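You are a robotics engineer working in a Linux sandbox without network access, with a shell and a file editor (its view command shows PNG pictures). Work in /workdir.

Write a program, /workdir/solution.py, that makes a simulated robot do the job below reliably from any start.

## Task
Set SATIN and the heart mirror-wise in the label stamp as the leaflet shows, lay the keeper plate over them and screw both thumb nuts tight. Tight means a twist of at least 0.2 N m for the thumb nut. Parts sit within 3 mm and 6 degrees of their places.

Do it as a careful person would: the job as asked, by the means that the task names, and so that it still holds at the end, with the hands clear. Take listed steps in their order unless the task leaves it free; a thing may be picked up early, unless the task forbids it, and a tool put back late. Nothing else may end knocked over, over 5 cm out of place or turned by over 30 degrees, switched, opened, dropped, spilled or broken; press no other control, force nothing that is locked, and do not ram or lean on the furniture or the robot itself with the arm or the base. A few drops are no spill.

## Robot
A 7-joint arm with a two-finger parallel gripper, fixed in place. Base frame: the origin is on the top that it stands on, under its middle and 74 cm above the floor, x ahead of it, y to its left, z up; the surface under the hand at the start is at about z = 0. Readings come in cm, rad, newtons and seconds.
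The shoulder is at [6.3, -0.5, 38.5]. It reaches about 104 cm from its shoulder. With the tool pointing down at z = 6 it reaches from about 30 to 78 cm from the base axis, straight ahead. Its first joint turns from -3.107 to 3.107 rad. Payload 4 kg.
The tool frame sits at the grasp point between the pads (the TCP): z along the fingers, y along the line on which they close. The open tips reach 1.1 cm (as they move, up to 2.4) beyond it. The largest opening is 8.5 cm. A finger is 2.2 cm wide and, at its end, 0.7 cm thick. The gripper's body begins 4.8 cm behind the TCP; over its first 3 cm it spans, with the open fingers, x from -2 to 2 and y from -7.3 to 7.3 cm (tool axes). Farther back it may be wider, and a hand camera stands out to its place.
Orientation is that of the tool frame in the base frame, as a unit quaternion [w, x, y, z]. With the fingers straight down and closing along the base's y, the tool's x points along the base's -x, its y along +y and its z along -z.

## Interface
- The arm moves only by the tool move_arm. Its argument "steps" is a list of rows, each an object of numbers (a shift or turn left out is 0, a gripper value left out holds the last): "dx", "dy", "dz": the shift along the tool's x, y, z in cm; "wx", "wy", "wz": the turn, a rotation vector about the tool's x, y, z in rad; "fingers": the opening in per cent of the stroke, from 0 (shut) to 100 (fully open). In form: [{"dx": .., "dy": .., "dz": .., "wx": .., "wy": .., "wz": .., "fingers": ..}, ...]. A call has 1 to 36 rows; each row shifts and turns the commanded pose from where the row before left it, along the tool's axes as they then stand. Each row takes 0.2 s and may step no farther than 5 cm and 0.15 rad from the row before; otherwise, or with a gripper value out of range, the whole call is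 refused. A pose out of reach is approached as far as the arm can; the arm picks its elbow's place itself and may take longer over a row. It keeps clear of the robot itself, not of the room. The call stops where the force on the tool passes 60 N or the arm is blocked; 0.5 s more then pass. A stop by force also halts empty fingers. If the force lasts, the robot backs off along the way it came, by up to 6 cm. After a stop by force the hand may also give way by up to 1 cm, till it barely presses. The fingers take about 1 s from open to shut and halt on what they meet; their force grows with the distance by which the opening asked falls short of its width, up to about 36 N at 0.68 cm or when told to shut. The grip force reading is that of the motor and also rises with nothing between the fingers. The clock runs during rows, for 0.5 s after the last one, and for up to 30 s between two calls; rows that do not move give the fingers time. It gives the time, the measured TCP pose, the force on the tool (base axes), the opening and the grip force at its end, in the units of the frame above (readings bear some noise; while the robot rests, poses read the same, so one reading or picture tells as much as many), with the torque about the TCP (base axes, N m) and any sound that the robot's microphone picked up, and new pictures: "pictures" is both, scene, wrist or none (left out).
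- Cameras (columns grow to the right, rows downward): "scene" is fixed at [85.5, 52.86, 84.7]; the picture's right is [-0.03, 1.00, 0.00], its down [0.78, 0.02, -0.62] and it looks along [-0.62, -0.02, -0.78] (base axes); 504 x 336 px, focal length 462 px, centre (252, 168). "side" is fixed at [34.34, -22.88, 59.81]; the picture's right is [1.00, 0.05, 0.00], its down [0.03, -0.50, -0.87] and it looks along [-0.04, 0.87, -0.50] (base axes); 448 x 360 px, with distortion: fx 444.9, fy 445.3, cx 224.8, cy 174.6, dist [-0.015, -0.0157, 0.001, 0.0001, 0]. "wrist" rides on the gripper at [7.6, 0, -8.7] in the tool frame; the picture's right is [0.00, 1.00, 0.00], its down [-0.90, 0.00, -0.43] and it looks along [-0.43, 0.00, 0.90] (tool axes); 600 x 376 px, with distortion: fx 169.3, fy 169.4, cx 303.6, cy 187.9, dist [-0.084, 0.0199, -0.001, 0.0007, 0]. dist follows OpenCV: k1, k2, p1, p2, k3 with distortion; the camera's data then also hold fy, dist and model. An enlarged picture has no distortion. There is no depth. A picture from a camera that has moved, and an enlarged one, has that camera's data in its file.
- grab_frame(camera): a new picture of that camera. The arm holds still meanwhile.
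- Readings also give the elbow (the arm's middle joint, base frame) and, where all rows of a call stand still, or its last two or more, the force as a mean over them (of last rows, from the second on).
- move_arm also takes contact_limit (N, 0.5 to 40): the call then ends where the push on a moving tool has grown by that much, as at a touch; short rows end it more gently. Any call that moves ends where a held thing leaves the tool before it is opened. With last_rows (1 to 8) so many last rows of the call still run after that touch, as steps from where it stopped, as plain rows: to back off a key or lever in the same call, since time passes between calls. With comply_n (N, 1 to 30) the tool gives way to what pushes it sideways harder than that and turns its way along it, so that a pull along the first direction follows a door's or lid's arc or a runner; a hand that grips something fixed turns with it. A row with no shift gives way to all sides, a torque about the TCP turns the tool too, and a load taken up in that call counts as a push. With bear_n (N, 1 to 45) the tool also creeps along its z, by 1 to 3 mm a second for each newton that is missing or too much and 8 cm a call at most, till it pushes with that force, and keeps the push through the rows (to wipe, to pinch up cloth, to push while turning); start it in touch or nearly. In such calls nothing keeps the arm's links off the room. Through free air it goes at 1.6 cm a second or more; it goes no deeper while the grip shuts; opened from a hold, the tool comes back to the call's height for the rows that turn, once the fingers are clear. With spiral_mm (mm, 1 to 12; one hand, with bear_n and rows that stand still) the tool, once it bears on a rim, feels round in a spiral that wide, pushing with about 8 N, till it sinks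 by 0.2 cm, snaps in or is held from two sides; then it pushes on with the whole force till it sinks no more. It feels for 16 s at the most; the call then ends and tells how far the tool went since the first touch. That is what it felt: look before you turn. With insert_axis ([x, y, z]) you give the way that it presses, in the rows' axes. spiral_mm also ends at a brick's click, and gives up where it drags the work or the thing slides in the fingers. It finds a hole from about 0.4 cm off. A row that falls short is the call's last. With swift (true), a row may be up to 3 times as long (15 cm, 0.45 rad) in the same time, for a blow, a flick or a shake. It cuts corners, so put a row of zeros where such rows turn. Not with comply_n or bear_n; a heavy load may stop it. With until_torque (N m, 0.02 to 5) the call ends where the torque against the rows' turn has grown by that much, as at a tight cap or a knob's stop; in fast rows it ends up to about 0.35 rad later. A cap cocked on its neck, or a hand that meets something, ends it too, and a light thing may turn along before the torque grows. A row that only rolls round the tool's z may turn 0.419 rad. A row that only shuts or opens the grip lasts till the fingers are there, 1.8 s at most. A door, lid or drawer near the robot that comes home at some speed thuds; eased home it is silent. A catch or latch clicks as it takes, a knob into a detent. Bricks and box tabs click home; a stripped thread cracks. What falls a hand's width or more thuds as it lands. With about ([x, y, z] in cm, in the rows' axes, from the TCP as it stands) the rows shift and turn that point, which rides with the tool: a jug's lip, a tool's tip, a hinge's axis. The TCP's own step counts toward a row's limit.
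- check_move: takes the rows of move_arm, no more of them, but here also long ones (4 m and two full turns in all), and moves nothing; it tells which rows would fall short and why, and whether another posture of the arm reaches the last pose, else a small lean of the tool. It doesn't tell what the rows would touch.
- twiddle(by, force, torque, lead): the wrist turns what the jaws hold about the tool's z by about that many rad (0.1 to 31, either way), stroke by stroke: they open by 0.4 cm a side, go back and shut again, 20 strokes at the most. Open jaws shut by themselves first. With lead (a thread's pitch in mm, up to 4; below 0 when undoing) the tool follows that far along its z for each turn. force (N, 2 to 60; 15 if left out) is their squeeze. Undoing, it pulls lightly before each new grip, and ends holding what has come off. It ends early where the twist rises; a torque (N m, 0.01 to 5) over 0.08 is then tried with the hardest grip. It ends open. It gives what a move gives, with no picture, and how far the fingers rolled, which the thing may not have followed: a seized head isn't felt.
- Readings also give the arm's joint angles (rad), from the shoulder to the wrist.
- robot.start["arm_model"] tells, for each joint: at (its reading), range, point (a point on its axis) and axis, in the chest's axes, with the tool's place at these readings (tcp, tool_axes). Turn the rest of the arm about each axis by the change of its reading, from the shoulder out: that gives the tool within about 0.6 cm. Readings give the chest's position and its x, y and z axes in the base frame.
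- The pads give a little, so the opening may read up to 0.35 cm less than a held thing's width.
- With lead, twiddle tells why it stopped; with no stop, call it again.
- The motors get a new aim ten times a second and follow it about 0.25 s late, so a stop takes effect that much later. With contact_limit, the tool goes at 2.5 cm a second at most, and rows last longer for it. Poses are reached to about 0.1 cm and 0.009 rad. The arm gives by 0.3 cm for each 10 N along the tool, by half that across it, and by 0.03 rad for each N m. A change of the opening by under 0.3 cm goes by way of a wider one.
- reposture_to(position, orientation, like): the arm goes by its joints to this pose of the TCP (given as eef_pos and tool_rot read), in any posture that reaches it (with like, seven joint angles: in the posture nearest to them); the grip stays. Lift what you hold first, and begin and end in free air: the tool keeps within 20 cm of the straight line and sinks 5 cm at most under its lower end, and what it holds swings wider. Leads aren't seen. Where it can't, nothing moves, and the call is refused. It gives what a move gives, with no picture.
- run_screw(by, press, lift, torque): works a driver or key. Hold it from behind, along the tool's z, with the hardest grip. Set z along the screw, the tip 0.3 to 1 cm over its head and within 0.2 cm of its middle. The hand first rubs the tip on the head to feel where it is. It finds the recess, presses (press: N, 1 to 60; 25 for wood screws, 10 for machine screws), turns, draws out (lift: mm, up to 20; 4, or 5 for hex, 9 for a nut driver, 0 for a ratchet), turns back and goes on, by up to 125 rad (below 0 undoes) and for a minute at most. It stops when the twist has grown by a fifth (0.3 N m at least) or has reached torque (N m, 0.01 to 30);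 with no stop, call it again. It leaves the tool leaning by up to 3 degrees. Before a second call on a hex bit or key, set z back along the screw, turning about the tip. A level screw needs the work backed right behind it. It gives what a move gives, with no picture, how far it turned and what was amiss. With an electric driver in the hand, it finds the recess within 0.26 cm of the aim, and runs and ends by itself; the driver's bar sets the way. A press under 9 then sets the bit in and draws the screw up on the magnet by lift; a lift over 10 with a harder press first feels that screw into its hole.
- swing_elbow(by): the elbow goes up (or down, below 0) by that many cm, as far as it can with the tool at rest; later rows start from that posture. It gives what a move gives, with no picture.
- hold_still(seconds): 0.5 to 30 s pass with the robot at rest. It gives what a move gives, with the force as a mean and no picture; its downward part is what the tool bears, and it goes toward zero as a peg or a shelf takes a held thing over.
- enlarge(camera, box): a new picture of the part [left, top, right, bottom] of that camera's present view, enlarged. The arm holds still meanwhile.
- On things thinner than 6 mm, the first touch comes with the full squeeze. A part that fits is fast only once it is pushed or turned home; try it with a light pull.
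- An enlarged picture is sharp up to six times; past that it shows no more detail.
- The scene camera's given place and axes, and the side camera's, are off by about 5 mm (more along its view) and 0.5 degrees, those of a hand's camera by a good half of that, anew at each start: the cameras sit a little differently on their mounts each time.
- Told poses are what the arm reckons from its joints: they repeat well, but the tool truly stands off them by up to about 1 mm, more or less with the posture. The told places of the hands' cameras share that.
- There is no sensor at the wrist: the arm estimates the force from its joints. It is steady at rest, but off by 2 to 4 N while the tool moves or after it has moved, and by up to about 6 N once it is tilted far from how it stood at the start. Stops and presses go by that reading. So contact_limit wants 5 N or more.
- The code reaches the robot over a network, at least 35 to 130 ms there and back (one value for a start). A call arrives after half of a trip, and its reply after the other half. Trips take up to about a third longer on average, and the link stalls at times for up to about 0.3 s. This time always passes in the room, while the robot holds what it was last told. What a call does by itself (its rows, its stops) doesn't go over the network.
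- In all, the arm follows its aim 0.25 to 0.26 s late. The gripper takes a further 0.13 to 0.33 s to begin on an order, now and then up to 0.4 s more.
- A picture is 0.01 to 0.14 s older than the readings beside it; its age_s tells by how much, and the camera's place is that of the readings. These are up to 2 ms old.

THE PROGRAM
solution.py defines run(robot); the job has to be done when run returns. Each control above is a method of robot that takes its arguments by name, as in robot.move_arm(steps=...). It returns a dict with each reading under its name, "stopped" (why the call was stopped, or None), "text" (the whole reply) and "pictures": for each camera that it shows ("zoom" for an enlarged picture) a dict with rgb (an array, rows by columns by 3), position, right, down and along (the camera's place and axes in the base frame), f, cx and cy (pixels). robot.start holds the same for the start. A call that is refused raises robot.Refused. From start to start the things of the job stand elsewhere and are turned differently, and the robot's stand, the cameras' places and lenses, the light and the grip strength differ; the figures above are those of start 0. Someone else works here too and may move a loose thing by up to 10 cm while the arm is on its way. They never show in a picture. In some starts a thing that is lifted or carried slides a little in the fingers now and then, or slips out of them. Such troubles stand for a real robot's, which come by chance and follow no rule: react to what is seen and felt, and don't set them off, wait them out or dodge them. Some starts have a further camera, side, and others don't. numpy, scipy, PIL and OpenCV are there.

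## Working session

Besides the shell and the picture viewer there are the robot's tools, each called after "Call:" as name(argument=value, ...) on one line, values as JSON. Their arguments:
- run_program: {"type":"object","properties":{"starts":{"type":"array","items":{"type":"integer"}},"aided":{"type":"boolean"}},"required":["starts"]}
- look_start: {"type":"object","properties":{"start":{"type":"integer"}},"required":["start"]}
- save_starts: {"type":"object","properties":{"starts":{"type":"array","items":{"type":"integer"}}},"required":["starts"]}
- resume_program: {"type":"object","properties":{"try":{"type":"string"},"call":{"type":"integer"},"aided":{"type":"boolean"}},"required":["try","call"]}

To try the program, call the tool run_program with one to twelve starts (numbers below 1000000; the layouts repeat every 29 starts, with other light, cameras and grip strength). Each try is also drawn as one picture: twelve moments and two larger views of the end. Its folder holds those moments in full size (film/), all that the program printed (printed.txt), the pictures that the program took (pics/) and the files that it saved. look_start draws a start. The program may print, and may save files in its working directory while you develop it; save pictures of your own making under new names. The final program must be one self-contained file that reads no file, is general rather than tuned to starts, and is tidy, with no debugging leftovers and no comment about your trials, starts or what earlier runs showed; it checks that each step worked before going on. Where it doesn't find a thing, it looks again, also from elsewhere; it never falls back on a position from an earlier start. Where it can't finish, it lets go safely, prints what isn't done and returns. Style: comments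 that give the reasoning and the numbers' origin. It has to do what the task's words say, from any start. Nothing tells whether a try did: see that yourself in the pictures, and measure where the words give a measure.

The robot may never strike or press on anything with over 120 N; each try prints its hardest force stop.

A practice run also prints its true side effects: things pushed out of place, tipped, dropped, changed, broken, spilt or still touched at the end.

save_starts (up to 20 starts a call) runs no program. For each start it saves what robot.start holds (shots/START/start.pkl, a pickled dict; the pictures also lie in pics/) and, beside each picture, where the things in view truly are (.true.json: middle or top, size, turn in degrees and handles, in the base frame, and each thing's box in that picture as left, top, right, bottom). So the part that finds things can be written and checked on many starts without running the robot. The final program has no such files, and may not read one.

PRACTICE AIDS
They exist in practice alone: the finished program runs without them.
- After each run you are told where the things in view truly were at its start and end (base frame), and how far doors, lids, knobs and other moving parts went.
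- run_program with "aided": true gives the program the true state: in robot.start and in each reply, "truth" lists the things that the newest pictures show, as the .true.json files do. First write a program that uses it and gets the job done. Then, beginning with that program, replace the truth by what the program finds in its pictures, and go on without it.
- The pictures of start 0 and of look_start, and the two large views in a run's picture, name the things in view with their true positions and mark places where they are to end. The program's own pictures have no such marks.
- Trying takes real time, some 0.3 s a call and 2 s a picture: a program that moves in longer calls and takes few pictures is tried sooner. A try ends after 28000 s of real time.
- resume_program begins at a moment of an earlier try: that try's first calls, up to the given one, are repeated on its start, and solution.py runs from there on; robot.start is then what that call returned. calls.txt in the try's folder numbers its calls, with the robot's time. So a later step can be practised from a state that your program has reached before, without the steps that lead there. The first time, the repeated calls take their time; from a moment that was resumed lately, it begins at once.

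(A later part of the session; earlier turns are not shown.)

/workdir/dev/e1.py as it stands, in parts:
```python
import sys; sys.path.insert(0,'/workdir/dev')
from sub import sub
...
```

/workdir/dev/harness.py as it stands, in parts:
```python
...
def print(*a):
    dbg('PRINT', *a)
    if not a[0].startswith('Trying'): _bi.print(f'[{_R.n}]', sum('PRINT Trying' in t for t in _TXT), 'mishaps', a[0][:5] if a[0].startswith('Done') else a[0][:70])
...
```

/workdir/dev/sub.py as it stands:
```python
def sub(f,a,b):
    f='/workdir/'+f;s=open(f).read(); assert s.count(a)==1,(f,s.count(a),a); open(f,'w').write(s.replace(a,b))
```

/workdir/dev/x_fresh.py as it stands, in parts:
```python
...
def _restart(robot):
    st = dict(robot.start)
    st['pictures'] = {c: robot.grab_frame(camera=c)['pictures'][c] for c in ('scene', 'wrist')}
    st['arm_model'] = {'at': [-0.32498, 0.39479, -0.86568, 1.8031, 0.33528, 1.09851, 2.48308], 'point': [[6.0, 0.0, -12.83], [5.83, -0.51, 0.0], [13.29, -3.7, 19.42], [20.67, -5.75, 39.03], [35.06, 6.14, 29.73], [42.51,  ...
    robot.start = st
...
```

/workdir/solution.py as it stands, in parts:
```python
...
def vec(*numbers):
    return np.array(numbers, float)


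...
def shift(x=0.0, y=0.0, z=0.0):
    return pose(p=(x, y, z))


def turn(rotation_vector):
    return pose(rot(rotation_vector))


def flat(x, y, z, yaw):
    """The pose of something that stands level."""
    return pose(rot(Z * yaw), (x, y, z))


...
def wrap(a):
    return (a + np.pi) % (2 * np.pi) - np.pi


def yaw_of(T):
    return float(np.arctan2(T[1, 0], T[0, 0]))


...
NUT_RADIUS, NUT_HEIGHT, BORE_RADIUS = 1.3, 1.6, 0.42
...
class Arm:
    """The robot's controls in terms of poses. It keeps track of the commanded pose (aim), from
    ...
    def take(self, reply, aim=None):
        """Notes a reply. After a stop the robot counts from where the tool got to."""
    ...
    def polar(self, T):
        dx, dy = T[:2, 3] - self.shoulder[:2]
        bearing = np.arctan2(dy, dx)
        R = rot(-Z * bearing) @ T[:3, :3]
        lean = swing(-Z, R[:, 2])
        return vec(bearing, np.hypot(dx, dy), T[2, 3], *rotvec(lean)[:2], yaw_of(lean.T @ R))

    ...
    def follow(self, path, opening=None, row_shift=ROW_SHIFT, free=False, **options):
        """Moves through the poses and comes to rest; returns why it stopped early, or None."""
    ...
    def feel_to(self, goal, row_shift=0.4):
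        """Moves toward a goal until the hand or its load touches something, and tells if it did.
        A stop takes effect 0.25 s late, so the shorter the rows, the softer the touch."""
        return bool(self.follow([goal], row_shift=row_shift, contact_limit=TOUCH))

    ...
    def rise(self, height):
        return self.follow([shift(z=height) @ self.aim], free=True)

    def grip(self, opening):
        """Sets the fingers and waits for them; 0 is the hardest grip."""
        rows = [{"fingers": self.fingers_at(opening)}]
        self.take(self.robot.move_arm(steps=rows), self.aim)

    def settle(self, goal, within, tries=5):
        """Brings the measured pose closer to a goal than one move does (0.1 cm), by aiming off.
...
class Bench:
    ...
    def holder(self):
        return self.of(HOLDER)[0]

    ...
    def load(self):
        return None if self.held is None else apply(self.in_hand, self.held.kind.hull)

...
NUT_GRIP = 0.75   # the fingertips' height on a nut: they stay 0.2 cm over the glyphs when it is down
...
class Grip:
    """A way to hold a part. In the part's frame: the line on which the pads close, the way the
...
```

```bash
cd /workdir; cp solution.py dev/final_v3.py; cat > dev/measure.py <<'E'
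import numpy as np
# holder(x y yaw); S A T I N heart keeper (x y yaw); nuts (x y)
D={1024:"46.3 11.6 147 42.9 13.8 147 44.2 13.0 147 45.6 12.1 147 46.9 11.2 -33 48.3 10.3 147 49.6 9.5 147 46.3 11.6 147 40.7 15.2 51.9 8.0",
1025:"49.4 15.4 83 49.9 19.4 83 49.7 17.8 83 49.5 16.2 83 49.3 14.7 83 49.1 13.1 83 48.9 11.4 83 49.5 15.4 83 50.2 22.0 48.6 8.7",
1026:"11.6 64.5 -145 8.3 62.1 -145 9.6 63.1 -145 10.9 64.0 -145 12.2 64.9 -145 13.6 65.8 35 15.0 66.8 -145 11.7 64.4 35 6.1 60.7 17.1 68.3",
1027:"54.0 -1.2 -39 57.1 -3.7 141 55.9 -2.8 -39 54.7 -1.7 -39 53.4 -0.7 -39 52.2 0.3 140 50.8 1.4 -39 53.9 -1.1 141 48.8 3.0 59.2 -5.4",
1028:"40.5 26.9 107 39.4 30.8 -73 39.8 29.2 107 40.3 27.7 107 40.8 26.2 107 41.2 24.6 -73 41.7 23.0 107 40.5 26.8 106 42.5 20.5 38.6 33.3",
1029:"47.1 19.4 31 50.6 21.5 31 49.2 20.7 31 47.8 19.9 31 46.4 19.1 31 45.0 18.3 -149 43.7 17.4 31 47.0 19.5 -149 52.8 22.8 41.3 16.0",
1030:"60.5 2.3 129 58.0 5.5 -51 59.0 4.2 129 60.0 3.0 129 61.0 1.7 -51 62.0 0.5 -51 63.0 -0.7 129 60.5 2.4 129 64.7 -2.9 56.3 7.5",
1031:"38.3 25.7 174 34.3 26.2 -6 35.9 26.0 174 37.5 25.8 174 39.1 25.6 174 40.7 25.5 174 42.4 25.3 174 38.3 25.8 -7 45.0 25.1 31.7 26.4",
1032:"54.5 14.2 0 58.5 14.2 180 56.9 14.3 0 55.3 14.3 0 53.7 14.3 0 52.1 14.3 0 50.5 14.3 0 54.5 14.3 0 61.2 14.2 47.8 14.3",
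1033:"64.0 -7.2 -67 65.6 -10.9 -67 65.0 -9.4 -67 64.3 -8.0 -67 63.7 -6.5 113 63.1 -5.0 -67 62.5 -3.5 -68 64.0 -7.1 -68 61.4 -1.0 66.6 -13.3",
1034:"60.9 23.2 -7 64.9 22.8 -7 63.3 23.0 -7 61.7 23.1 -7 60.2 23.3 173 58.6 23.5 -7 57.0 23.7 -7 60.8 23.3 -7 67.5 22.5 54.2 24.0",
1035:"63.2 23.7 44 66.1 26.5 44 65.0 25.4 44 63.8 24.3 44 62.6 23.2 -136 61.5 22.1 -136 60.3 21.0 44 63.1 23.8 -136 58.3 19.0 68.0 28.3"}
for s,t in D.items():
    v=np.array(t.split(),float); h=v[:2]; a=np.radians(v[2]); R=np.array([[np.cos(a),np.sin(a)],[-np.sin(a),np.cos(a)]])
    P=v[3:24].reshape(7,3); loc=(P[:,:2]-h)@R.T
    off=np.linalg.norm(loc-np.c_[[4,2.4,.8,-.8,-2.4,-4,0],np.zeros(7)],axis=1)
    per=np.array([180,360,360,180,180,360,180]); dy=np.abs((P[:,2]-v[2]+per/2)%per-per/2)
    n=(v[24:].reshape(2,2)-h)@R.T; no=np.linalg.norm(np.abs(n)-(6.7,0),axis=1)
    print(s,'worst offset mm',round(10*max(off.max(),no.max()),1),'worst turn',dy.max())
E
python3 dev/measure.py; tail -n2 runs/030_start1024/calls.txt runs/030_start1030/calls.txt runs/030_start1035/calls.txt
cat > dev/x_torque.py <<'E'

def run(robot):
    arm = Arm(robot)
    def nuts():
        return [t for t in robot.grab_frame(camera='wrist')['truth'] if t['name'] == 'thumb nut']
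    out = []
    for nut in nuts():
        c = vec(*nut['centre']); grip = Grip(Y, -Z, Z * NUT_GRIP, 2 * NUT_RADIUS)
        T = min((flat(c[0], c[1], c[2] - 0.8, a) @ grip.tool for a in np.arange(24) * np.pi / 12), key=lambda T: abs(arm.polar(T)[5]))
        arm.follow([shift(z=9) @ T], 3.6, free=True); arm.feel_to(T); arm.settle(T, vec(0.04, 0.04, 0.08, 0.015, 0.015, 0.1)); arm.grip(0)
        arm.take(robot.hold_still(seconds=1), arm.aim); t0 = arm.reply['torque'][2]; ts = []
        for k in range(25):
            arm.follow([arm.aim @ turn(Z * 0.008)]); arm.take(robot.hold_still(seconds=0.5), arm.aim)
            ts.append(round(t0 - arm.reply['torque'][2], 2))
            if abs(ts[-1]) > 0.25: break
        arm.grip(3.6); arm.rise(9)
        after = min(nuts(), key=lambda t: np.linalg.norm(vec(*t['centre']) - c))
        out.append((nut['yaw'], after['yaw'], ts))
    print(out)
E
cat src/*.py dev/x_torque.py > solution.py
```

```text
1024 worst offset mm 1.3 worst turn 0.0
1025 worst offset mm 1.0 worst turn 0.0
1026 worst offset mm 1.4 worst turn 0.0
1027 worst offset mm 1.4 worst turn 1.0
1028 worst offset mm 1.0 worst turn 1.0
1029 worst offset mm 1.4 worst turn 0.0
1030 worst offset mm 1.1 worst turn 0.0
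1031 worst offset mm 1.2 worst turn 1.0
1032 worst offset mm 1.0 worst turn 0.0
1033 worst offset mm 1.0 worst turn 1.0
1034 worst offset mm 1.4 worst turn 0.0
1035 worst offset mm 1.4 worst turn 0.0
==> runs/030_start1024/calls.txt <==
459 1097.4 s move_arm
460 1099.0 s move_arm

==> runs/030_start1030/calls.txt <==
438 1134.7 s move_arm
439 1136.7 s move_arm

==> runs/030_start1035/calls.txt <==
483 1281.9 s move_arm
484 1283.5 s move_arm
```

View /workdir/runs/030_start1030/film.png

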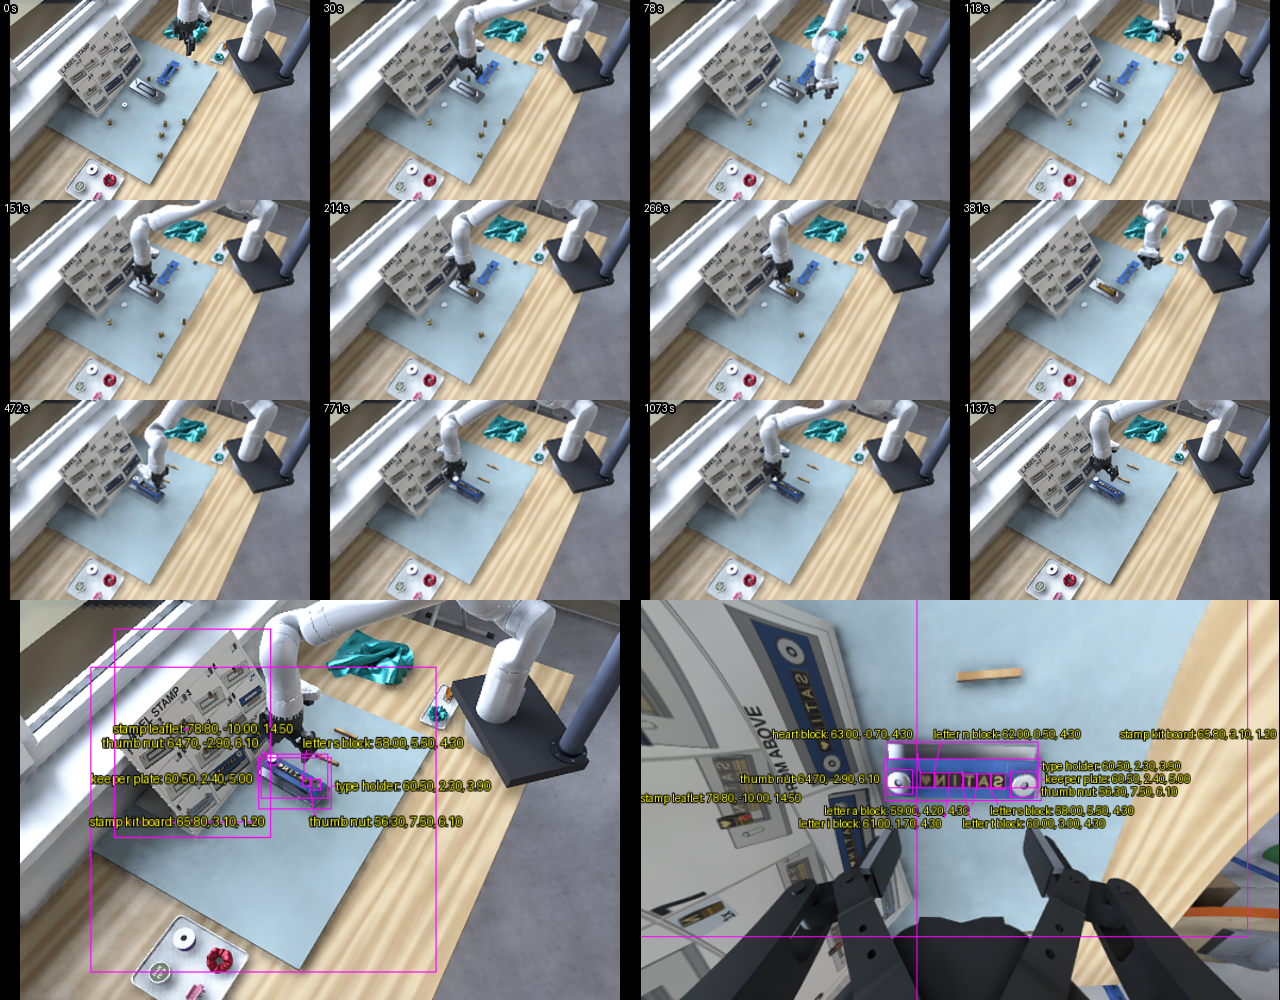

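Call:
resume_program(try="030_start1024", call=460, aided=true)

```text
start 1024: the program crashed; ended at 1099 s after 0 calls; force stops 0; side effects: none; picture: runs/031_start1024/film.png
truly, at the start (base frame, cm): type holder middle [45.3, 13.7, 3.9], turned 147.0 degrees; letter s block middle [68.6, 12.0, 2.7], turned 157.0 degrees; letter a block middle [72.0, 38.7, 2.7], turned -78.0 degrees; letter t block middle [56.3, 20.7, 2.7], turned -160.0 degrees; letter i block middle [66.2, 34.0, 2.7], turned 94.0 degrees; letter n block middle [61.2, 18.8, 2.7], turned 169.0 degrees; heart block middle [75.1, 17.8, 2.7], turned -168.0 degrees; keeper plate middle [45.6, -6.0, 2.7], turned -135.0 degrees; thumb nut middle [74.0, 10.9, 2.0], turned 165.0 degrees; thumb nut middle [57.2, -8.5, 2.0], turned 143.0 degrees; stamp kit board middle [64.7, 3.2, 1.2], turned -135.0 degrees; stamp leaflet middle [77.7, -9.8, 14.5], turned -135.0 degrees
truly, at the end (base frame, cm): type holder middle [46.3, 11.6, 3.9], turned 147.0 degrees; letter s block middle [42.9, 13.8, 4.3], turned 147.0 degrees; letter a block middle [44.2, 13.0, 4.3], turned 147.0 degrees; letter t block middle [45.6, 12.1, 4.3], turned 147.0 degrees; letter i block middle [46.9, 11.2, 4.3], turned -33.0 degrees; letter n block middle [48.3, 10.3, 4.3], turned 147.0 degrees; heart block middle [49.6, 9.5, 4.3], turned 147.0 degrees; keeper plate middle [46.3, 11.6, 5.0], turned 147.0 degrees; thumb nut middle [40.7, 15.2, 6.1], turned 168.0 degrees; thumb nut middle [51.9, 8.0, 6.1], turned 126.0 degrees; stamp kit board middle [64.7, 3.2, 1.2], turned -135.0 degrees; stamp leaflet middle [77.7, -9.8, 14.5], turned -135.0 degrees; teal scrunchie middle [16.1, -10.1, 1.4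], its own corners [[17.0, -7.4, 1.5], [13.2, -9.6, 1.3], [16.1, -12.9, 1.3], [18.8, -9.2, 1.4]], 71% lying open; small dish middle [13.1, -13.1, 0.5], turned -135.0 degrees
Traceback (most recent call last):
  File "solution.py", line 2459, in run
    arm = Arm(robot)
  File "solution.py", line 1118, in __init__
    self.lens = start["pictures"]["wrist"]
                ~~~~~~~~~~~~~~~~~^^^^^^^^^
KeyError: 'wrist'
```

Call:
resume_program(try="030_start1030", call=439, aided=true)

```text
start 1030: the program crashed; ended at 1137 s after 0 calls; force stops 0; side effects: none; picture: runs/032_start1030/film.png
truly, at the start (base frame, cm): type holder middle [60.5, 2.3, 3.9], turned 129.0 degrees; letter s block middle [56.9, 23.5, 2.7], turned -16.0 degrees; letter a block middle [63.4, 38.0, 2.7], turned 54.0 degrees; letter t block middle [48.2, 24.8, 2.7], turned 165.0 degrees; letter i block middle [81.9, 15.5, 2.7], turned -1.0 degrees; letter n block middle [57.7, -5.0, 2.7], turned 167.0 degrees; heart block middle [60.2, 28.7, 2.7], turned 100.0 degrees; keeper plate middle [46.7, -6.1, 2.7], turned -135.0 degrees; thumb nut middle [73.1, 8.1, 2.0], turned 13.0 degrees; thumb nut middle [30.4, -8.8, 2.0], turned -62.0 degrees; stamp kit board middle [65.8, 3.1, 1.2], turned -135.0 degrees
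truly, at the end (base frame, cm): type holder middle [60.5, 2.3, 3.9], turned 129.0 degrees; letter s block middle [58.0, 5.5, 4.3], turned -51.0 degrees; letter a block middle [59.0, 4.2, 4.3], turned 129.0 degrees; letter t block middle [60.0, 3.0, 4.3], turned 129.0 degrees; letter i block middle [61.0, 1.7, 4.3], turned -51.0 degrees; letter n block middle [62.0, 0.5, 4.3], turned -51.0 degrees; heart block middle [63.0, -0.7, 4.3], turned 129.0 degrees; keeper plate middle [60.5, 2.4, 5.0], turned 129.0 degrees; thumb nut middle [64.7, -2.9, 6.1], turned -54.0 degrees; thumb nut middle [56.3, 7.5, 6.1], turned 41.0 degrees; stamp kit board middle [65.8, 3.1, 1.2], turned -135.0 degrees; stamp leaflet middle [78.8, -10.0, 14.5], turned -135.0 degrees
Traceback (most recent call last):
  File "solution.py", line 2459, in run
    arm = Arm(robot)
  File "solution.py", line 1118, in __init__
    self.lens = start["pictures"]["wrist"]
                ~~~~~~~~~~~~~~~~~^^^^^^^^^
KeyError: 'wrist'
```

Call:
resume_program(try="030_start1035", call=484, aided=true)

```text
start 1035: the program crashed; ended at 1284 s after 0 calls; force stops 0; side effects: none; picture: runs/033_start1035/film.png
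truly, at the start (base frame, cm): type holder middle [69.1, 27.6, 3.9], turned 44.0 degrees; letter s block middle [54.1, 30.6, 2.7], turned -34.0 degrees; letter a block middle [72.9, 19.7, 2.7], turned 145.0 degrees; letter t block middle [89.2, 30.3, 2.7], turned -157.0 degrees; letter i block middle [69.9, 14.7, 2.7], turned 144.0 degrees; letter n block middle [63.8, 39.1, 2.7], turned -132.0 degrees; heart block middle [48.5, 17.1, 2.7], turned -112.0 degrees; keeper plate middle [52.6, 0.6, 2.7], turned -132.0 degrees; thumb nut middle [75.6, 8.5, 2.0], turned 59.0 degrees; thumb nut middle [42.2, -3.2, 2.0], turned -66.0 degrees; stamp kit board middle [71.3, 10.7, 1.2], turned -132.0 degrees
truly, at the end (base frame, cm): type holder middle [63.2, 23.7, 3.9], turned 44.0 degrees; letter s block middle [66.1, 26.5, 4.3], turned 44.0 degrees; letter a block middle [65.0, 25.4, 4.3], turned 44.0 degrees; letter t block middle [63.8, 24.3, 4.3], turned 44.0 degrees; letter i block middle [62.6, 23.2, 4.3], turned -136.0 degrees; letter n block middle [61.5, 22.1, 4.3], turned -136.0 degrees; heart block middle [60.3, 21.0, 4.3], turned 44.0 degrees; keeper plate middle [63.1, 23.8, 5.0], turned -136.0 degrees; thumb nut middle [58.3, 19.0, 6.1], turned 82.0 degrees; thumb nut middle [68.0, 28.3, 6.1], turned -110.0 degrees; stamp kit board middle [71.3, 10.7, 1.2], turned -132.0 degrees; stamp leaflet middle [84.9, -1.6, 14.5], turned -132.0 degrees; red scrunchie middle [93.6, 49.8, 1.4], its own corners [[93.2, 52.6, 1.4], [90.8, 49.8, 1.3], [94.1, 46.9, 1.3], [96.4, 49.3, 1.4]], 71% lying open; ribbon reel middle [100.0, 43.4, 1.5], turned -135.0 degrees
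Traceback (most recent call last):
  File "solution.py", line 2459, in run
    arm = Arm(robot)
  File "solution.py", line 1118, in __init__
    self.lens = start["pictures"]["wrist"]
                ~~~~~~~~~~~~~~~~~^^^^^^^^^
KeyError: 'wrist'
```

```bash
cd /workdir; cat dev/x_fresh.py; python3 - <<'E'
import sys; sys.path.insert(0,'/workdir/dev')
from sub import sub
import pickle
m=pickle.load(open('/workdir/shots/1021/start.pkl','rb'))['arm_model']
sub('dev/x_torque.py',"    arm = Arm(robot)\n",f"    robot.start['pictures'] = {{'wrist': None}}; robot.start.setdefault('arm_model', {m!r})\n    arm = Arm(robot)\n")
E
cat src/*.py dev/x_torque.py > solution.py; python3 -m py_compile solution.py
```

```text
_plain_run = run
def _restart(robot):
    st = dict(robot.start)
    st['pictures'] = {c: robot.grab_frame(camera=c)['pictures'][c] for c in ('scene', 'wrist')}
    st['arm_model'] = {'at': [-0.32498, 0.39479, -0.86568, 1.8031, 0.33528, 1.09851, 2.48308], 'point': [[6.0, 0.0, -12.83], [5.83, -0.51, 0.0], [13.29, -3.7, 19.42], [20.67, -5.75, 39.03], [35.06, 6.14, 29.73], [42.51, 11.92, 24.91], [42.49, 11.94, 8.16]], 'axis': [[0.0, 0.0, 1.0], [0.3193, 0.9476, 0.0], [-0.3644, 0.1228, -0.9231], [-0.4592, 0.8386, 0.2929], [-0.7044, -0.5447, 0.4551], [-0.6118, 0.7911, -0.0001], [0.0001, 0.0002, 1.0]], 'tcp': [42.49, 11.93, -6.04], 'tool_axes': [[-1.0, 0.0002, 0.0001], [0.0002, 1.0, -0.0002], [-0.0001, -0.0002, -1.0]]}
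    robot.start = st
def run(robot):
    _restart(robot)
    _plain_run(robot)
```

Call:
resume_program(try="030_start1024", call=460, aided=true)

```text
start 1024: the program ran to its end; ended at 1140 s after 31 calls; force stops 0; side effects: none; picture: runs/034_start1024/film.png
truly, at the start (base frame, cm): type holder middle [45.3, 13.7, 3.9], turned 147.0 degrees; letter s block middle [68.6, 12.0, 2.7], turned 157.0 degrees; letter a block middle [72.0, 38.7, 2.7], turned -78.0 degrees; letter t block middle [56.3, 20.7, 2.7], turned -160.0 degrees; letter i block middle [66.2, 34.0, 2.7], turned 94.0 degrees; letter n block middle [61.2, 18.8, 2.7], turned 169.0 degrees; heart block middle [75.1, 17.8, 2.7], turned -168.0 degrees; keeper plate middle [45.6, -6.0, 2.7], turned -135.0 degrees; thumb nut middle [74.0, 10.9, 2.0], turned 165.0 degrees; thumb nut middle [57.2, -8.5, 2.0], turned 143.0 degrees; stamp kit board middle [64.7, 3.2, 1.2], turned -135.0 degrees; stamp leaflet middle [77.7, -9.8, 14.5], turned -135.0 degrees
truly, at the end (base frame, cm): type holder middle [46.3, 11.6, 3.9], turned 147.0 degrees; letter s block middle [42.9, 13.8, 4.3], turned 147.0 degrees; letter a block middle [44.2, 13.0, 4.3], turned 147.0 degrees; letter t block middle [45.6, 12.1, 4.3], turned 147.0 degrees; letter i block middle [46.9, 11.2, 4.3], turned -33.0 degrees; letter n block middle [48.3, 10.3, 4.3], turned 147.0 degrees; heart block middle [49.6, 9.5, 4.3], turned 147.0 degrees; keeper plate middle [46.3, 11.6, 5.0], turned 147.0 degrees; thumb nut middle [40.7, 15.2, 6.1], turned 168.0 degrees; thumb nut middle [51.9, 8.0, 6.1], turned 126.0 degrees; stamp kit board middle [64.7, 3.2, 1.2], turned -135.0 degrees; stamp leaflet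 middle [77.7, -9.8, 14.5], turned -135.0 degrees; teal scrunchie middle [16.1, -10.1, 1.4], its own corners [[17.0, -7.4, 1.5], [13.2, -9.6, 1.3], [16.1, -12.9, 1.3], [18.8, -9.2, 1.4]], 71% lying open
[(168.0, 168.0, [-0.39]), (126.0, 126.0, [0.06, 0.1, 0.06, -0.18, -0.3])]
```

```bash
cd /workdir; python3 - <<'E'
import sys; sys.path.insert(0,'/workdir/dev')
from sub import sub
sub('dev/x_torque.py',"for k in range(25):","for k in range(8):")
sub('dev/x_torque.py',"turn(Z * 0.008)","turn(Z * 0.012)")
sub('dev/x_torque.py',"            if abs(ts[-1]) > 0.25: break\n","            if abs(ts[-1]) > 0.7: break\n")
E
cat src/*.py dev/x_torque.py > solution.py; python3 -m py_compile solution.py
```

```text
(no output)
```

Call:
resume_program(try="030_start1030", call=439, aided=true)

```text
start 1030: the program ran to its end; ended at 1200 s after 50 calls; force stops 0; side effects: none; picture: runs/035_start1030/film.png
truly, at the start (base frame, cm): type holder middle [60.5, 2.3, 3.9], turned 129.0 degrees; letter s block middle [56.9, 23.5, 2.7], turned -16.0 degrees; letter a block middle [63.4, 38.0, 2.7], turned 54.0 degrees; letter t block middle [48.2, 24.8, 2.7], turned 165.0 degrees; letter i block middle [81.9, 15.5, 2.7], turned -1.0 degrees; letter n block middle [57.7, -5.0, 2.7], turned 167.0 degrees; heart block middle [60.2, 28.7, 2.7], turned 100.0 degrees; keeper plate middle [46.7, -6.1, 2.7], turned -135.0 degrees; thumb nut middle [73.1, 8.1, 2.0], turned 13.0 degrees; thumb nut middle [30.4, -8.8, 2.0], turned -62.0 degrees; stamp kit board middle [65.8, 3.1, 1.2], turned -135.0 degrees
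truly, at the end (base frame, cm): type holder middle [60.5, 2.3, 3.9], turned 129.0 degrees; letter s block middle [58.0, 5.5, 4.3], turned -51.0 degrees; letter a block middle [59.0, 4.2, 4.3], turned 129.0 degrees; letter t block middle [60.0, 3.0, 4.3], turned 129.0 degrees; letter i block middle [61.0, 1.7, 4.3], turned -51.0 degrees; letter n block middle [62.0, 0.5, 4.3], turned -51.0 degrees; heart block middle [63.0, -0.7, 4.3], turned 129.0 degrees; keeper plate middle [60.6, 2.4, 5.0], turned 129.0 degrees; thumb nut middle [64.7, -2.9, 6.1], turned -54.0 degrees; thumb nut middle [56.3, 7.5, 6.1], turned 37.0 degrees; stamp kit board middle [65.8, 3.1, 1.2], turned -135.0 degrees; stamp leaflet middle [78.8, -10.0, 14.5], turned -135.0 degrees
[(-54.0, -54.0, [0.07, -0.04, -0.13, -0.01, -0.06, -0.11, -0.02, -0.08]), (41.0, 37.0, [-0.16, -0.2, -0.15, 0.01, -0.02, 0.14, 0.04, 0.0])]
```

Call:
resume_program(try="030_start1035", call=484, aided=true)

```text
start 1035: the program ran to its end; ended at 1346 s after 48 calls; force stops 0; side effects: none; picture: runs/036_start1035/film.png
truly, at the start (base frame, cm): type holder middle [69.1, 27.6, 3.9], turned 44.0 degrees; letter s block middle [54.1, 30.6, 2.7], turned -34.0 degrees; letter a block middle [72.9, 19.7, 2.7], turned 145.0 degrees; letter t block middle [89.2, 30.3, 2.7], turned -157.0 degrees; letter i block middle [69.9, 14.7, 2.7], turned 144.0 degrees; letter n block middle [63.8, 39.1, 2.7], turned -132.0 degrees; heart block middle [48.5, 17.1, 2.7], turned -112.0 degrees; keeper plate middle [52.6, 0.6, 2.7], turned -132.0 degrees; thumb nut middle [75.6, 8.5, 2.0], turned 59.0 degrees; thumb nut middle [42.2, -3.2, 2.0], turned -66.0 degrees; stamp kit board middle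 [71.3, 10.7, 1.2], turned -132.0 degrees
truly, at the end (base frame, cm): type holder middle [63.2, 23.7, 3.9], turned 43.0 degrees; letter s block middle [66.1, 26.5, 4.3], turned 43.0 degrees; letter a block middle [65.0, 25.4, 4.3], turned 43.0 degrees; letter t block middle [63.8, 24.3, 4.3], turned 43.0 degrees; letter i block middle [62.6, 23.2, 4.3], turned -137.0 degrees; letter n block middle [61.5, 22.1, 4.3], turned -137.0 degrees; heart block middle [60.3, 21.0, 4.3], turned 43.0 degrees; keeper plate middle [63.1, 23.8, 5.0], turned -137.0 degrees; thumb nut middle [58.3, 19.0, 6.1], turned 80.0 degrees; thumb nut middle [68.1, 28.3, 6.1], turned -110.0 degrees; stamp kit board middle [71.3, 10.7, 1.2], turned -132.0 degrees; stamp leaflet middle [84.9, -1.6, 14.5], turned -132.0 degrees; red scrunchie middle [93.6, 49.8, 1.4], its own corners [[93.2, 52.6, 1.4], [90.8, 49.8, 1.3], [94.1, 46.9, 1.3], [96.4, 49.3, 1.4]], 71% lying open; ribbon reel middle [100.0, 43.4, 1.5], turned -135.0 degrees; order tray middle [99.7, 49.5, 0.6], turned -135.0 degrees; pink hair claw middle [99.4, 55.6, 1.9], turned -135.0 degrees
[(82.0, 80.0, [-0.19, -0.18, -0.2, -0.22, -0.29, -0.29, -0.26, -0.19]), (-110.0, -110.0, [-0.05, -0.02, -0.03, -0.12, 0.01, 0.01, 0.0, -0.01])]
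```

```bash
cd /workdir; grep -h "twiddle" runs/016_start10/dbg.txt | cut -c1-260; grep -h "twiddle" runs/016_start10/log.txt | tail -4 | cut -c1-900; ls dev/*.py | tr '\n' ' '
```

```text
[285 518s]    twiddle 13.998 6 None dz -0.26 xy [-0.034 -0.114] [0.12, 0.14, -0.01]
[300 598s]    twiddle 13.998 6 None dz -0.24 xy [-0.063 -0.027] [-0.03, -0.05, -0.01]
[312 662s]    twiddle 9.669 5 None dz -0.22 xy [-0.016 -0.005] [0.25, 0.08, -0.14]
[327 727s]    twiddle 8.5 5 None dz -0.18 xy [-0.005 -0.019] [0.06, 0.16, 0.06]
[342 768s]    twiddle 4.992 3 None dz -0.08 xy [ 0.003 -0.002] [-0.08, 0.05, -0.18]
[352 816s]    twiddle 4.992 4 None dz -0.07 xy [-0.009  0.013] [0.07, -0.01, -0.01]
[362 853s]    twiddle 4.992 3 None dz -0.11 xy [-0.019 -0.121] [0.08, -0.04, -0.11]
[376 906s]    twiddle 4.992 4 None dz -0.01 xy [-0.042 -0.011] [0.25, 0.08, -0.05]
[386 943s]    twiddle 4.992 3 None dz -0.1 xy [ 0.01  -0.079] [0.02, 0.18, 0.13]
[401 1005s]    STOP twiddle {'by': 5.0, 'force': 60, 'torque': 0.3, 'lead': 1.25} the twist at the wrist rose to the torque asked for  [0.2, -0.8, -0.3]
[401 1005s]    twiddle 4.73 5 the twist at the wrist rose to the torque asked for dz -0.06 xy [ 0.007 -0.007] [0.09, 0.12, 0.01]
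[412 1050s]    STOP twiddle {'by': 5.0, 'force': 60, 'torque': 0.3, 'lead': 1.25} the twist at the wrist rose to the torque asked for  [1.0, -0.2, -1.1]
[412 1050s]    twiddle 2.985 4 the twist at the wrist rose to the torque asked for dz 0.01 xy [ 0.008 -0.042] [0.07, 0.24, 0.03]
[422 1078s]    STOP twiddle {'by': 5.0, 'force': 60, 'torque': 0.3, 'lead': 1.25} the twist at the wrist rose to the torque asked for  [1.2, -0.9, -1.0]
[422 1078s]    twiddle 0.035 2 the twist at the wrist rose to the torque asked for dz -0.01 xy [ 0.003 -0.058] [0.09, 0.14, -0.17]
[434 1130s]    twiddle 4.992 5 None dz 0.01 xy [-0.048 -0.037] [0.13, -0.05, -0.21]
[444 1169s]    STOP twiddle {'by': 5.0, 'force': 60, 'torque': 0.3, 'lead': 1.25} the twist at the wrist rose to the torque asked for  [0.0, -0.7, -1.0]
[444 1169s]    twiddle 1.065 3 the twist at the wrist rose to the torque asked for dz 0.05 xy [ 0.16  -0.035] [0.0, 0.01, -0.03]
412 twiddle {'by': 5.0, 'force': 60, 'torque': 0.3, 'lead': 1.25} clock=1049.9 eef_pos=[48.56, 8.79, 8.42] force=[1.0, -0.2, -1.1] torque=[0.07, 0.24, 0.03] grip_width=3.98 grasp_force=0.1 stopped=the twist at the wrist rose to the torque asked for joint angles=[0.278, 0.798, 0.11, 1.908, -0.178, 0.445, -0.429]
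422 twiddle {'by': 5.0, 'force': 60, 'torque': 0.3, 'lead': 1.25} clock=1078.0 eef_pos=[48.62, 8.76, 8.37] force=[1.2, -0.9, -1.0] torque=[0.09, 0.14, -0.17] grip_width=3.82 grasp_force=0.0 stopped=the twist at the wrist rose to the torque asked for joint angles=[0.283, 0.801, 0.122, 1.902, -0.199, 0.454, -0.449]
434 twiddle {'by': 5.0, 'force': 60, 'torque': 0.3, 'lead': 1.25} clock=1129.8 eef_pos=[50.25, 22.06, 8.41] force=[0.5, -0.6, -1.3] torque=[0.13, -0.05, -0.21] grip_width=3.78 grasp_force=0.1 stopped=None joint angles=[0.824, 0.939, 0.59, 1.707, -0.738, 0.73, -2.028]
444 twiddle {'by': 5.0, 'force': 60, 'torque': 0.3, 'lead': 1.25} clock=1169.1 eef_pos=[50.32, 21.24, 8.45] force=[0.0, -0.7, -1.0] torque=[0.0, 0.01, -0.03] grip_width=3.74 grasp_force=0.0 stopped=the twist at the wrist rose to the torque asked for joint angles=[0.759, 0.915, 0.499, 1.71, -0.628, 0.688, -1.721]
dev/base0.py dev/dump.py dev/e1.py dev/exp.py dev/final_v1.py dev/final_v2.py dev/final_v3.py dev/gl.py dev/harness.py dev/head.py dev/joints.py dev/lay.py dev/lib.py dev/measure.py dev/measure2.py dev/measure3.py dev/mosaic.py dev/nuts.py dev/sheet.py dev/stand.py dev/sub.py dev/t_a.py dev/t_b.py dev/t_board.py dev/t_c.py dev/t_flip.py dev/t_flip2.py dev/t_flip3.py dev/t_keeper.py dev/t_plan.py dev/t_sidenut.py dev/t_tiles.py dev/t_tumble.py dev/tr.py dev/unused.py dev/x_1008.py dev/x_drop.py dev/x_fresh.py dev/x_nutflip.py dev/x_once.py dev/x_posture.py dev/x_survey.py dev/x_thread.py dev/x_torque.py 
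```

```bash
cd /workdir; cat dev/x_thread.py | head -40; python3 - <<'E'
import pickle
m=pickle.load(open('/workdir/shots/1021/start.pkl','rb'))['arm_model']
open('/workdir/dev/x_torque.py','w').write(f'''

def run(robot):
    robot.start['pictures'] = {{'wrist': None}}; robot.start.setdefault('arm_model', {m!r})
    arm = Arm(robot)
    def things(cam='wrist'):
        return robot.grab_frame(camera=cam)['truth']
    for nut in [t for t in things() if t['name'] == 'thumb nut']:
        c = vec(*nut['centre']); grip = Grip(Y, -Z, Z * NUT_GRIP, 2 * NUT_RADIUS)
        T = min((flat(c[0], c[1], c[2] - 0.8, a) @ grip.tool for a in np.arange(24) * np.pi / 12), key=lambda T: abs(arm.polar(T)[5]))
        arm.follow([shift(z=9) @ T], 3.6, free=True); arm.feel_to(T); arm.settle(T, vec(0.04, 0.04, 0.08, 0.015, 0.015, 0.1)); arm.grip(0)
        y0 = yaw_of(arm.tool); out = []
        print('nut', c, 'width', arm.width, arm.reply['grasp_force'])
        for step in [0] + [0.06] * 10 + [-0.06] * 20 + [-0.12] * 8:
            arm.follow([arm.aim @ turn(Z * step)]); arm.take(robot.hold_still(seconds=0.5), arm.aim)
            tr = things(); n = min((t for t in tr if t['name'] == 'thumb nut'), key=lambda t: np.linalg.norm(vec(*t['centre']) - c))
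            h = [t['yaw'] for t in tr if t['name'] == 'type holder']
            out.append(f"{{np.degrees(wrap(y0 - yaw_of(arm.tool))):.0f}}/{{np.degrees(wrap(np.radians(nut['yaw'] - n['yaw']))):.0f}}/{{h[0] if h else 0:.0f}}/{{arm.reply['torque'][2]:.2f}}")
        print(' '.join(out))
        arm.grip(3.6); arm.rise(9)
''')
E
cat src/*.py dev/x_torque.py > solution.py; python3 -m py_compile solution.py
```

```text
def _do(self):
    bench, arm = self.bench, self.arm
    self.search.find_board()
    WANTED[BLOCK] = 6
    self.search.survey()
    variant = int(abs(bench.holder.pose[1, 3]) > 10)
    for i in range(2):
        nut = [n for n in bench.of(NUT) if n.seat is None][0]
        def get():
            plan = self.planner.to_seat(nut, NUT_SEATS[i])
            if plan is None:
                self.bring_in(nut); plan = self.planner.to_seat(nut, NUT_SEATS[i])
            self.pick(nut, plan)
            T = plan.target @ plan.grip.tool
            seat = inv(bench.holder.pose) @ plan.target @ turn(Z * (2.0 - arm.polar(T)[5]))
            self.line_up(seat, 0, (3.8, 1.7), 3)
            return seat
        seat = self.persist(get)
        off = 0.0 if i == 0 else 0.12
        arm.settle(self.tool_for(seat, off, 1.5), vec(0.03, 0.03, 0.1, 0.02, 0.02, 0.1))
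        def st(tag): dbg('  ', tag, self.offset_from(seat), 'roll', round(arm.roll, 2), 'F', arm.force, 'T', arm.reply['torque'], 'w', arm.width, arm.reply['grasp_force'], arm.reply['stopped'], arm.reply.get('sound'))
        st('over')
        arm.feel_to(shift(z=-1.5) @ arm.aim, 0.1); st('down')
        bench.picture(bench.held.middle, 3)
        if i == 1:
            arm.feel_in(6, 2); st('felt'); dbg(arm.reply['text'].replace('\n', '|'))
        if variant == 0 or i == 0:
          for k in range(4 if i == 0 else 2):
            for h in range(2):
                arm.take(arm.robot.move_arm(steps=[{'wz': 0.4}] * 5 + [{'wz': 0.0}], bear_n=5, until_torque=0.15)); st('turn')
            arm.take(arm.robot.move_arm(steps=[{'fingers': 42.0}])); st('open')
            arm.take(arm.robot.move_arm(steps=[{'wz': -0.4}] * 10 + [{'wz': 0.0}])); st('back')
            bench.picture(apply(bench.holder.pose, seat[:3, 3]) + 2 * Z, 3)
            dbg([(t['centre'], t['yaw'], t['tilt']) for t in _R.last_truth if 'nut' in t['name']])
            arm.take(arm.robot.move_arm(steps=[{'fingers': 0.0}])); st('shut')
        for k in range(3 if i == 0 else 2):
            arm.take(arm.robot.twiddle(by=25, torque=0.3, lead=1.25 if variant == 0 else 2.0)); st('twiddle')
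            dbg(arm.reply['text'].split('chest axes')[1].replace('\n', '|')[50:])
            bench.picture(apply(bench.holder.pose, seat[:3, 3]) + 2 * Z, 3)
            dbg([(t['centre'], t['yaw'], t['tilt']) for t in _R.last_truth if 'nut' in t['name']])
```

Call:
resume_program(try="030_start1030", call=439, aided=true)

```text
start 1030: the program ran to its end; ended at 1332 s after 248 calls; force stops 0; side effects: none; picture: runs/037_start1030/film.png
truly, at the start (base frame, cm): type holder middle [60.5, 2.3, 3.9], turned 129.0 degrees; letter s block middle [56.9, 23.5, 2.7], turned -16.0 degrees; letter a block middle [63.4, 38.0, 2.7], turned 54.0 degrees; letter t block middle [48.2, 24.8, 2.7], turned 165.0 degrees; letter i block middle [81.9, 15.5, 2.7], turned -1.0 degrees; letter n block middle [57.7, -5.0, 2.7], turned 167.0 degrees; heart block middle [60.2, 28.7, 2.7], turned 100.0 degrees; keeper plate middle [46.7, -6.1, 2.7], turned -135.0 degrees; thumb nut middle [73.1, 8.1, 2.0], turned 13.0 degrees; thumb nut middle [30.4, -8.8, 2.0], turned -62.0 degrees; stamp kit board middle [65.8, 3.1, 1.2], turned -135.0 degrees
truly, at the end (base frame, cm): type holder middle [60.5, 2.3, 3.9], turned 129.0 degrees; letter s block middle [58.0, 5.5, 4.3], turned -51.0 degrees; letter a block middle [59.0, 4.2, 4.3], turned 129.0 degrees; letter t block middle [60.0, 3.0, 4.3], turned 129.0 degrees; letter i block middle [61.0, 1.7, 4.3], turned -51.0 degrees; letter n block middle [62.0, 0.5, 4.3], turned -51.0 degrees; heart block middle [63.0, -0.8, 4.3], turned 129.0 degrees; keeper plate middle [60.5, 2.3, 5.1], turned 129.0 degrees; thumb nut middle [64.7, -2.9, 6.1], turned -25.0 degrees; thumb nut middle [56.3, 7.5,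 6.1], turned 126.0 degrees; stamp kit board middle [65.8, 3.1, 1.2], turned -135.0 degrees; stamp leaflet middle [78.8, -10.0, 14.5], turned -135.0 degrees
nut [64.7 -2.9  6.1] width 2.57 25.2
-0/0/129/0.05 3/0/129/0.03 7/0/129/0.15 10/0/129/0.11 13/0/129/0.02 17/0/129/-0.02 21/0/129/0.06 24/0/129/-0.08 27/-1/129/0.00 31/-1/129/0.12 34/0/129/0.16 31/-1/129/-0.17 28/-1/129/-0.36 24/-2/129/-0.15 21/-2/129/-0.12 17/-3/129/-0.12 14/-3/129/-0.09 10/-3/129/-0.04 7/-4/129/-0.09 3/-4/129/-0.06 0/-4/129/-0.10 -4/-4/129/0.07 -7/-4/129/0.02 -11/-4/129/0.15 -14/-4/129/0.11 -17/-4/129/-0.15 -21/-5/129/-0.19 -24/-5/129/-0.06 -28/-6/129/-0.05 -31/-7/129/-0.20 -34/-7/129/-0.10 -41/-8/129/0.11 -48/-8/129/-0.07 -55/-8/129/-0.06 -62/-8/129/0.08 -69/-9/129/-0.24 -76/-15/129/-0.18 -83/-22/129/-0.32 -89/-29/129/0.05
nut [56.3  7.5  6.1] width 2.45 25.0
-0/0/129/0.08 3/4/129/0.02 6/7/129/0.15 10/11/129/0.00 13/14/129/0.29 17/18/129/0.05 20/21/129/0.13 24/24/129/0.14 27/26/129/0.24 30/26/129/0.29 34/26/129/0.21 31/26/129/0.15 27/26/129/0.01 24/26/129/-0.16 21/25/129/0.01 17/22/129/0.01 14/19/129/-0.09 10/15/129/-0.24 7/12/129/0.00 4/9/129/-0.08 0/5/129/-0.05 -3/1/129/0.02 -7/-2/129/-0.13 -11/-6/129/-0.10 -14/-9/129/-0.03 -17/-12/129/0.11 -21/-16/129/0.10 -24/-19/129/0.07 -28/-23/129/0.03 -31/-26/129/-0.08 -35/-30/129/-0.14 -41/-36/129/-0.01 -48/-44/129/0.01 -55/-50/129/-0.09 -62/-57/129/0.02 -69/-64/129/-0.12 -76/-71/129/-0.03 -83/-78/129/-0.15 -90/-85/129/-0.13
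```

```bash
cd /workdir; python3 - <<'E'
import pickle
m=pickle.load(open('/workdir/shots/1021/start.pkl','rb'))['arm_model']
open('/workdir/dev/x_torque.py','w').write(f'''

def run(robot):
    robot.start['pictures'] = {{'wrist': None}}; robot.start.setdefault('arm_model', {m!r})
    arm = Arm(robot)
    def things(cam='wrist'):
        return robot.grab_frame(camera=cam)['truth']
    nut = [t for t in things() if t['name'] == 'thumb nut'][0]
    c = vec(*nut['centre']); grip = Grip(Y, -Z, Z * NUT_GRIP, 2 * NUT_RADIUS)
    T = min((flat(c[0], c[1], c[2] - 0.8, a) @ grip.tool for a in np.arange(24) * np.pi / 12), key=lambda T: abs(arm.polar(T)[5]))
    arm.follow([shift(z=9) @ T], 3.6, free=True); arm.feel_to(T); arm.settle(T, vec(0.04, 0.04, 0.08, 0.015, 0.015, 0.1))
    T = arm.aim
    for held, step, n in ((False, 0.05, 12), (True, 0.05, 12), (True, 0.2, 6)):
        for lim in ((0.05, 0.1, 0.15, 0.2, 0.3) if not held else (0.15, 0.2, 0.3, 0.4, 0.5, 0.7)):
            out = []
            for rep in range(4):
                if held: arm.grip(0)
                y0 = yaw_of(arm.tool); t0 = arm.reply['torque'][2]
                s = arm.take(robot.move_arm(steps=[{{'wz': step}}] * n, until_torque=lim))
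                out.append(f"{{'STOP' if s else 'run'}} {{wrap(y0 - yaw_of(arm.tool)):.2f}} {{arm.reply['torque'][2]:.2f}}")
                if held: arm.grip(3.6)
                arm.follow([T])
            tr = things(); k = min((t for t in tr if t['name'] == 'thumb nut'), key=lambda t: np.linalg.norm(vec(*t['centre']) - c))
            print(held, step, lim, ' | '.join(out), 'nut', k['yaw'], [t['yaw'] for t in tr if t['name'] == 'type holder'])
    arm.rise(9)
''')
E
cat src/*.py dev/x_torque.py > solution.py; python3 -m py_compile solution.py; python3 - <<'E'
import glob,re
for f in sorted(glob.glob('/workdir/runs/016_*/dbg.txt')+glob.glob('/workdir/runs/015_*/dbg.txt')):
    t=open(f).read()
    g=[float(x) for x in re.findall(r'picked thumb nut \S+ (\S+)',t)]
    tw=re.findall(r'\]    twiddle (\S+) (\d+) (None|the twist)',t)
    print(f.split('/')[3],g[:1],' '.join(f"{float(a):.1f}{'*' if c!='None' else ''}" for a,b,c in tw))
E
```

```text
015_start1 [40.8] 4.5* 2.1* 0.0* 0.0*
015_start10 [22.1] 4.4* 4.0* 2.3*
015_start13 [36.9] 3.0* 0.0* 0.0* 0.7*
015_start16 [23.1] 1.0* 0.0* 0.0* 0.0*
015_start18 [] 
015_start2 [21.4] 4.3* 1.2* 0.4* 4.7* 4.7* 0.8*
015_start20 [] 
015_start23 [20.7] 4.6* 0.0* 0.0* 0.0* 1.4* 0.2*
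015_start25 [] 
015_start26 [32.6] 4.6* 0.0* 0.4* 0.0*
015_start3 [30.0] 1.0* 0.7* 0.2* 0.2*
015_start5 [26.8] 3.0*
016_start10 [22.0] 14.0 14.0 9.7 8.5 5.0 5.0 5.0 5.0 5.0 4.7* 3.0* 0.0* 5.0 1.1*
016_start11 [27.8] 14.0 14.0 11.6 12.2 5.0 5.0 5.0 5.0 1.9* 1.9* 3.1* 0.0*
016_start14 [29.9] 14.0 14.0 8.1 5.0 5.0 5.0 5.0 5.0 5.0 5.0 1.3* 3.7* 0.7* 0.0*
016_start18 [24.8] 14.0 14.0 11.3 12.4 5.0 5.0 5.0 5.0 2.8* 2.6* 0.0* 1.3*
016_start20 [32.7] 14.0 14.0 8.4 5.0 5.0 5.0 5.0 5.0 5.0 5.0 5.0 0.2* 0.2* 0.3* 0.4*
016_start21 [25.8] 14.0 14.0 14.0 14.0 5.0 5.0 5.0 5.0 0.8* 0.8* 0.7* 0.0*
016_start24 [33.0] 14.0 14.0 11.7 13.5 5.0 5.0 5.0 5.0 1.1* 2.3* 0.0* 0.0*
016_start25 [22.2] 12.8 14.0 5.0 5.0 5.0 5.0 5.0 5.0 5.0 5.0 5.0 1.0* 4.8* 2.0* 0.0*
016_start28 [39.1] 12.8 14.0 7.7 5.0 5.0 5.0 5.0 5.0 5.0 5.0 5.0 1.6* 0.0* 0.0* 0.9*
016_start5 [26.3] 14.0 14.0 14.0 11.5 5.0 5.0 5.0 5.0 3.7* 0.0* 0.8* 0.8*
016_start8 [38.0] 14.0 14.0 14.0 14.0 5.0 5.0 5.0 4.7* 0.0* 0.0* 0.0*
016_start9 [23.1] 14.0 14.0 14.0 9.6 5.0 5.0 5.0 5.0 5.0 0.4* 1.0* 5.0 0.0* 5.0 5.0 2.8*
```

Call:
resume_program(try="030_start1030", call=439, aided=true)

```text
start 1030: the program ran to its end; ended at 1548 s after 258 calls; force stops 0; side effects: none; picture: runs/038_start1030/film.png
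truly, at the start (base frame, cm): type holder middle [60.5, 2.3, 3.9], turned 129.0 degrees; letter s block middle [56.9, 23.5, 2.7], turned -16.0 degrees; letter a block middle [63.4, 38.0, 2.7], turned 54.0 degrees; letter t block middle [48.2, 24.8, 2.7], turned 165.0 degrees; letter i block middle [81.9, 15.5, 2.7], turned -1.0 degrees; letter n block middle [57.7, -5.0, 2.7], turned 167.0 degrees; heart block middle [60.2, 28.7, 2.7], turned 100.0 degrees; keeper plate middle [46.7, -6.1, 2.7], turned -135.0 degrees; thumb nut middle [73.1, 8.1, 2.0], turned 13.0 degrees; thumb nut middle [30.4, -8.8, 2.0], turned -62.0 degrees; stamp kit board middle [65.8, 3.1, 1.2], turned -135.0 degrees
truly, at the end (base frame, cm): type holder middle [60.5, 2.3, 3.9], turned 129.0 degrees; letter s block middle [58.0, 5.5, 4.3], turned -51.0 degrees; letter a block middle [59.0, 4.2, 4.3], turned 129.0 degrees; letter t block middle [60.0, 3.0, 4.3], turned 129.0 degrees; letter i block middle [61.0, 1.7, 4.3], turned -51.0 degrees; letter n block middle [62.0, 0.5, 4.3], turned -51.0 degrees; heart block middle [63.0, -0.7, 4.3], turned 129.0 degrees; keeper plate middle [60.5, 2.4, 5.0], turned 129.0 degrees; thumb nut middle [64.7, -2.9, 6.1], turned -58.0 degrees; thumb nut middle [56.3, 7.5, 6.1], turned 41.0 degrees; stamp leaflet middle [78.8, -10.0, 14.5], turned -135.0 degrees; stamp kit board middle [65.8, 3.1, 1.2], turned -135.0 degrees
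False 0.05 0.05 STOP 0.57 0.13 | STOP 0.22 0.00 | STOP 0.34 0.12 | STOP 0.08 0.03 nut -54.0 [129.0]
False 0.05 0.1 STOP 0.18 -0.04 | run 0.59 -0.07 | run 0.60 -0.14 | STOP 0.30 0.01 nut -54.0 [129.0]
False 0.05 0.15 run 0.60 0.02 | run 0.60 -0.09 | run 0.60 -0.03 | run 0.60 -0.03 nut -54.0 [129.0]
False 0.05 0.2 run 0.60 -0.12 | run 0.60 0.02 | run 0.61 -0.04 | run 0.59 -0.03 nut -54.0 [129.0]
False 0.05 0.3 run 0.60 0.07 | run 0.60 -0.04 | run 0.60 -0.03 | run 0.59 -0.12 nut -54.0 [129.0]
True 0.05 0.15 STOP 0.01 -0.10 | STOP 0.01 -0.12 | STOP 0.04 -0.07 | STOP 0.01 -0.10 nut -54.0 [129.0]
True 0.05 0.2 STOP 0.01 0.17 | STOP 0.01 -0.10 | STOP 0.03 -0.01 | STOP 0.01 -0.11 nut -54.0 [129.0]
True 0.05 0.3 STOP 0.05 -0.01 | run 0.59 0.20 | STOP 0.05 0.01 | STOP 0.05 -0.10 nut -54.0 [129.0]
True 0.05 0.4 run 0.59 0.32 | run 0.59 0.42 | run 0.59 0.25 | run 0.59 0.30 nut -55.0 [129.0]
True 0.05 0.5 run 0.59 0.26 | run 0.59 0.42 | run 0.59 0.30 | run 0.60 0.20 nut -56.0 [129.0]
True 0.05 0.7 run 0.59 0.23 | run 0.59 0.25 | run 0.59 0.22 | run 0.59 0.23 nut -57.0 [129.0]
True 0.2 0.15 STOP 0.07 -0.07 | STOP 0.01 -0.01 | STOP 0.02 0.02 | STOP 0.18 -0.14 nut -57.0 [129.0]
True 0.2 0.2 STOP 0.63 0.14 | STOP 0.06 -0.16 | STOP 0.62 -0.03 | run 1.20 0.07 nut -57.0 [129.0]
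True 0.2 0.3 run 1.20 -0.06 | run 1.19 -0.05 | run 1.20 -0.09 | STOP 0.88 0.08 nut -57.0 [129.0]
True 0.2 0.4 run 1.20 -0.11 | run 1.20 -0.09 | run 1.20 -0.06 | run 1.20 0.00 nut -58.0 [129.0]
True 0.2 0.5 run 1.20 -0.17 | run 1.21 0.03 | run 1.20 -0.06 | run 1.20 0.01 nut -58.0 [129.0]
True 0.2 0.7 run 1.20 0.07 | run 1.20 -0.13 | run 1.20 0.00 | run 1.20 -0.11 nut -58.0 [129.0]
```

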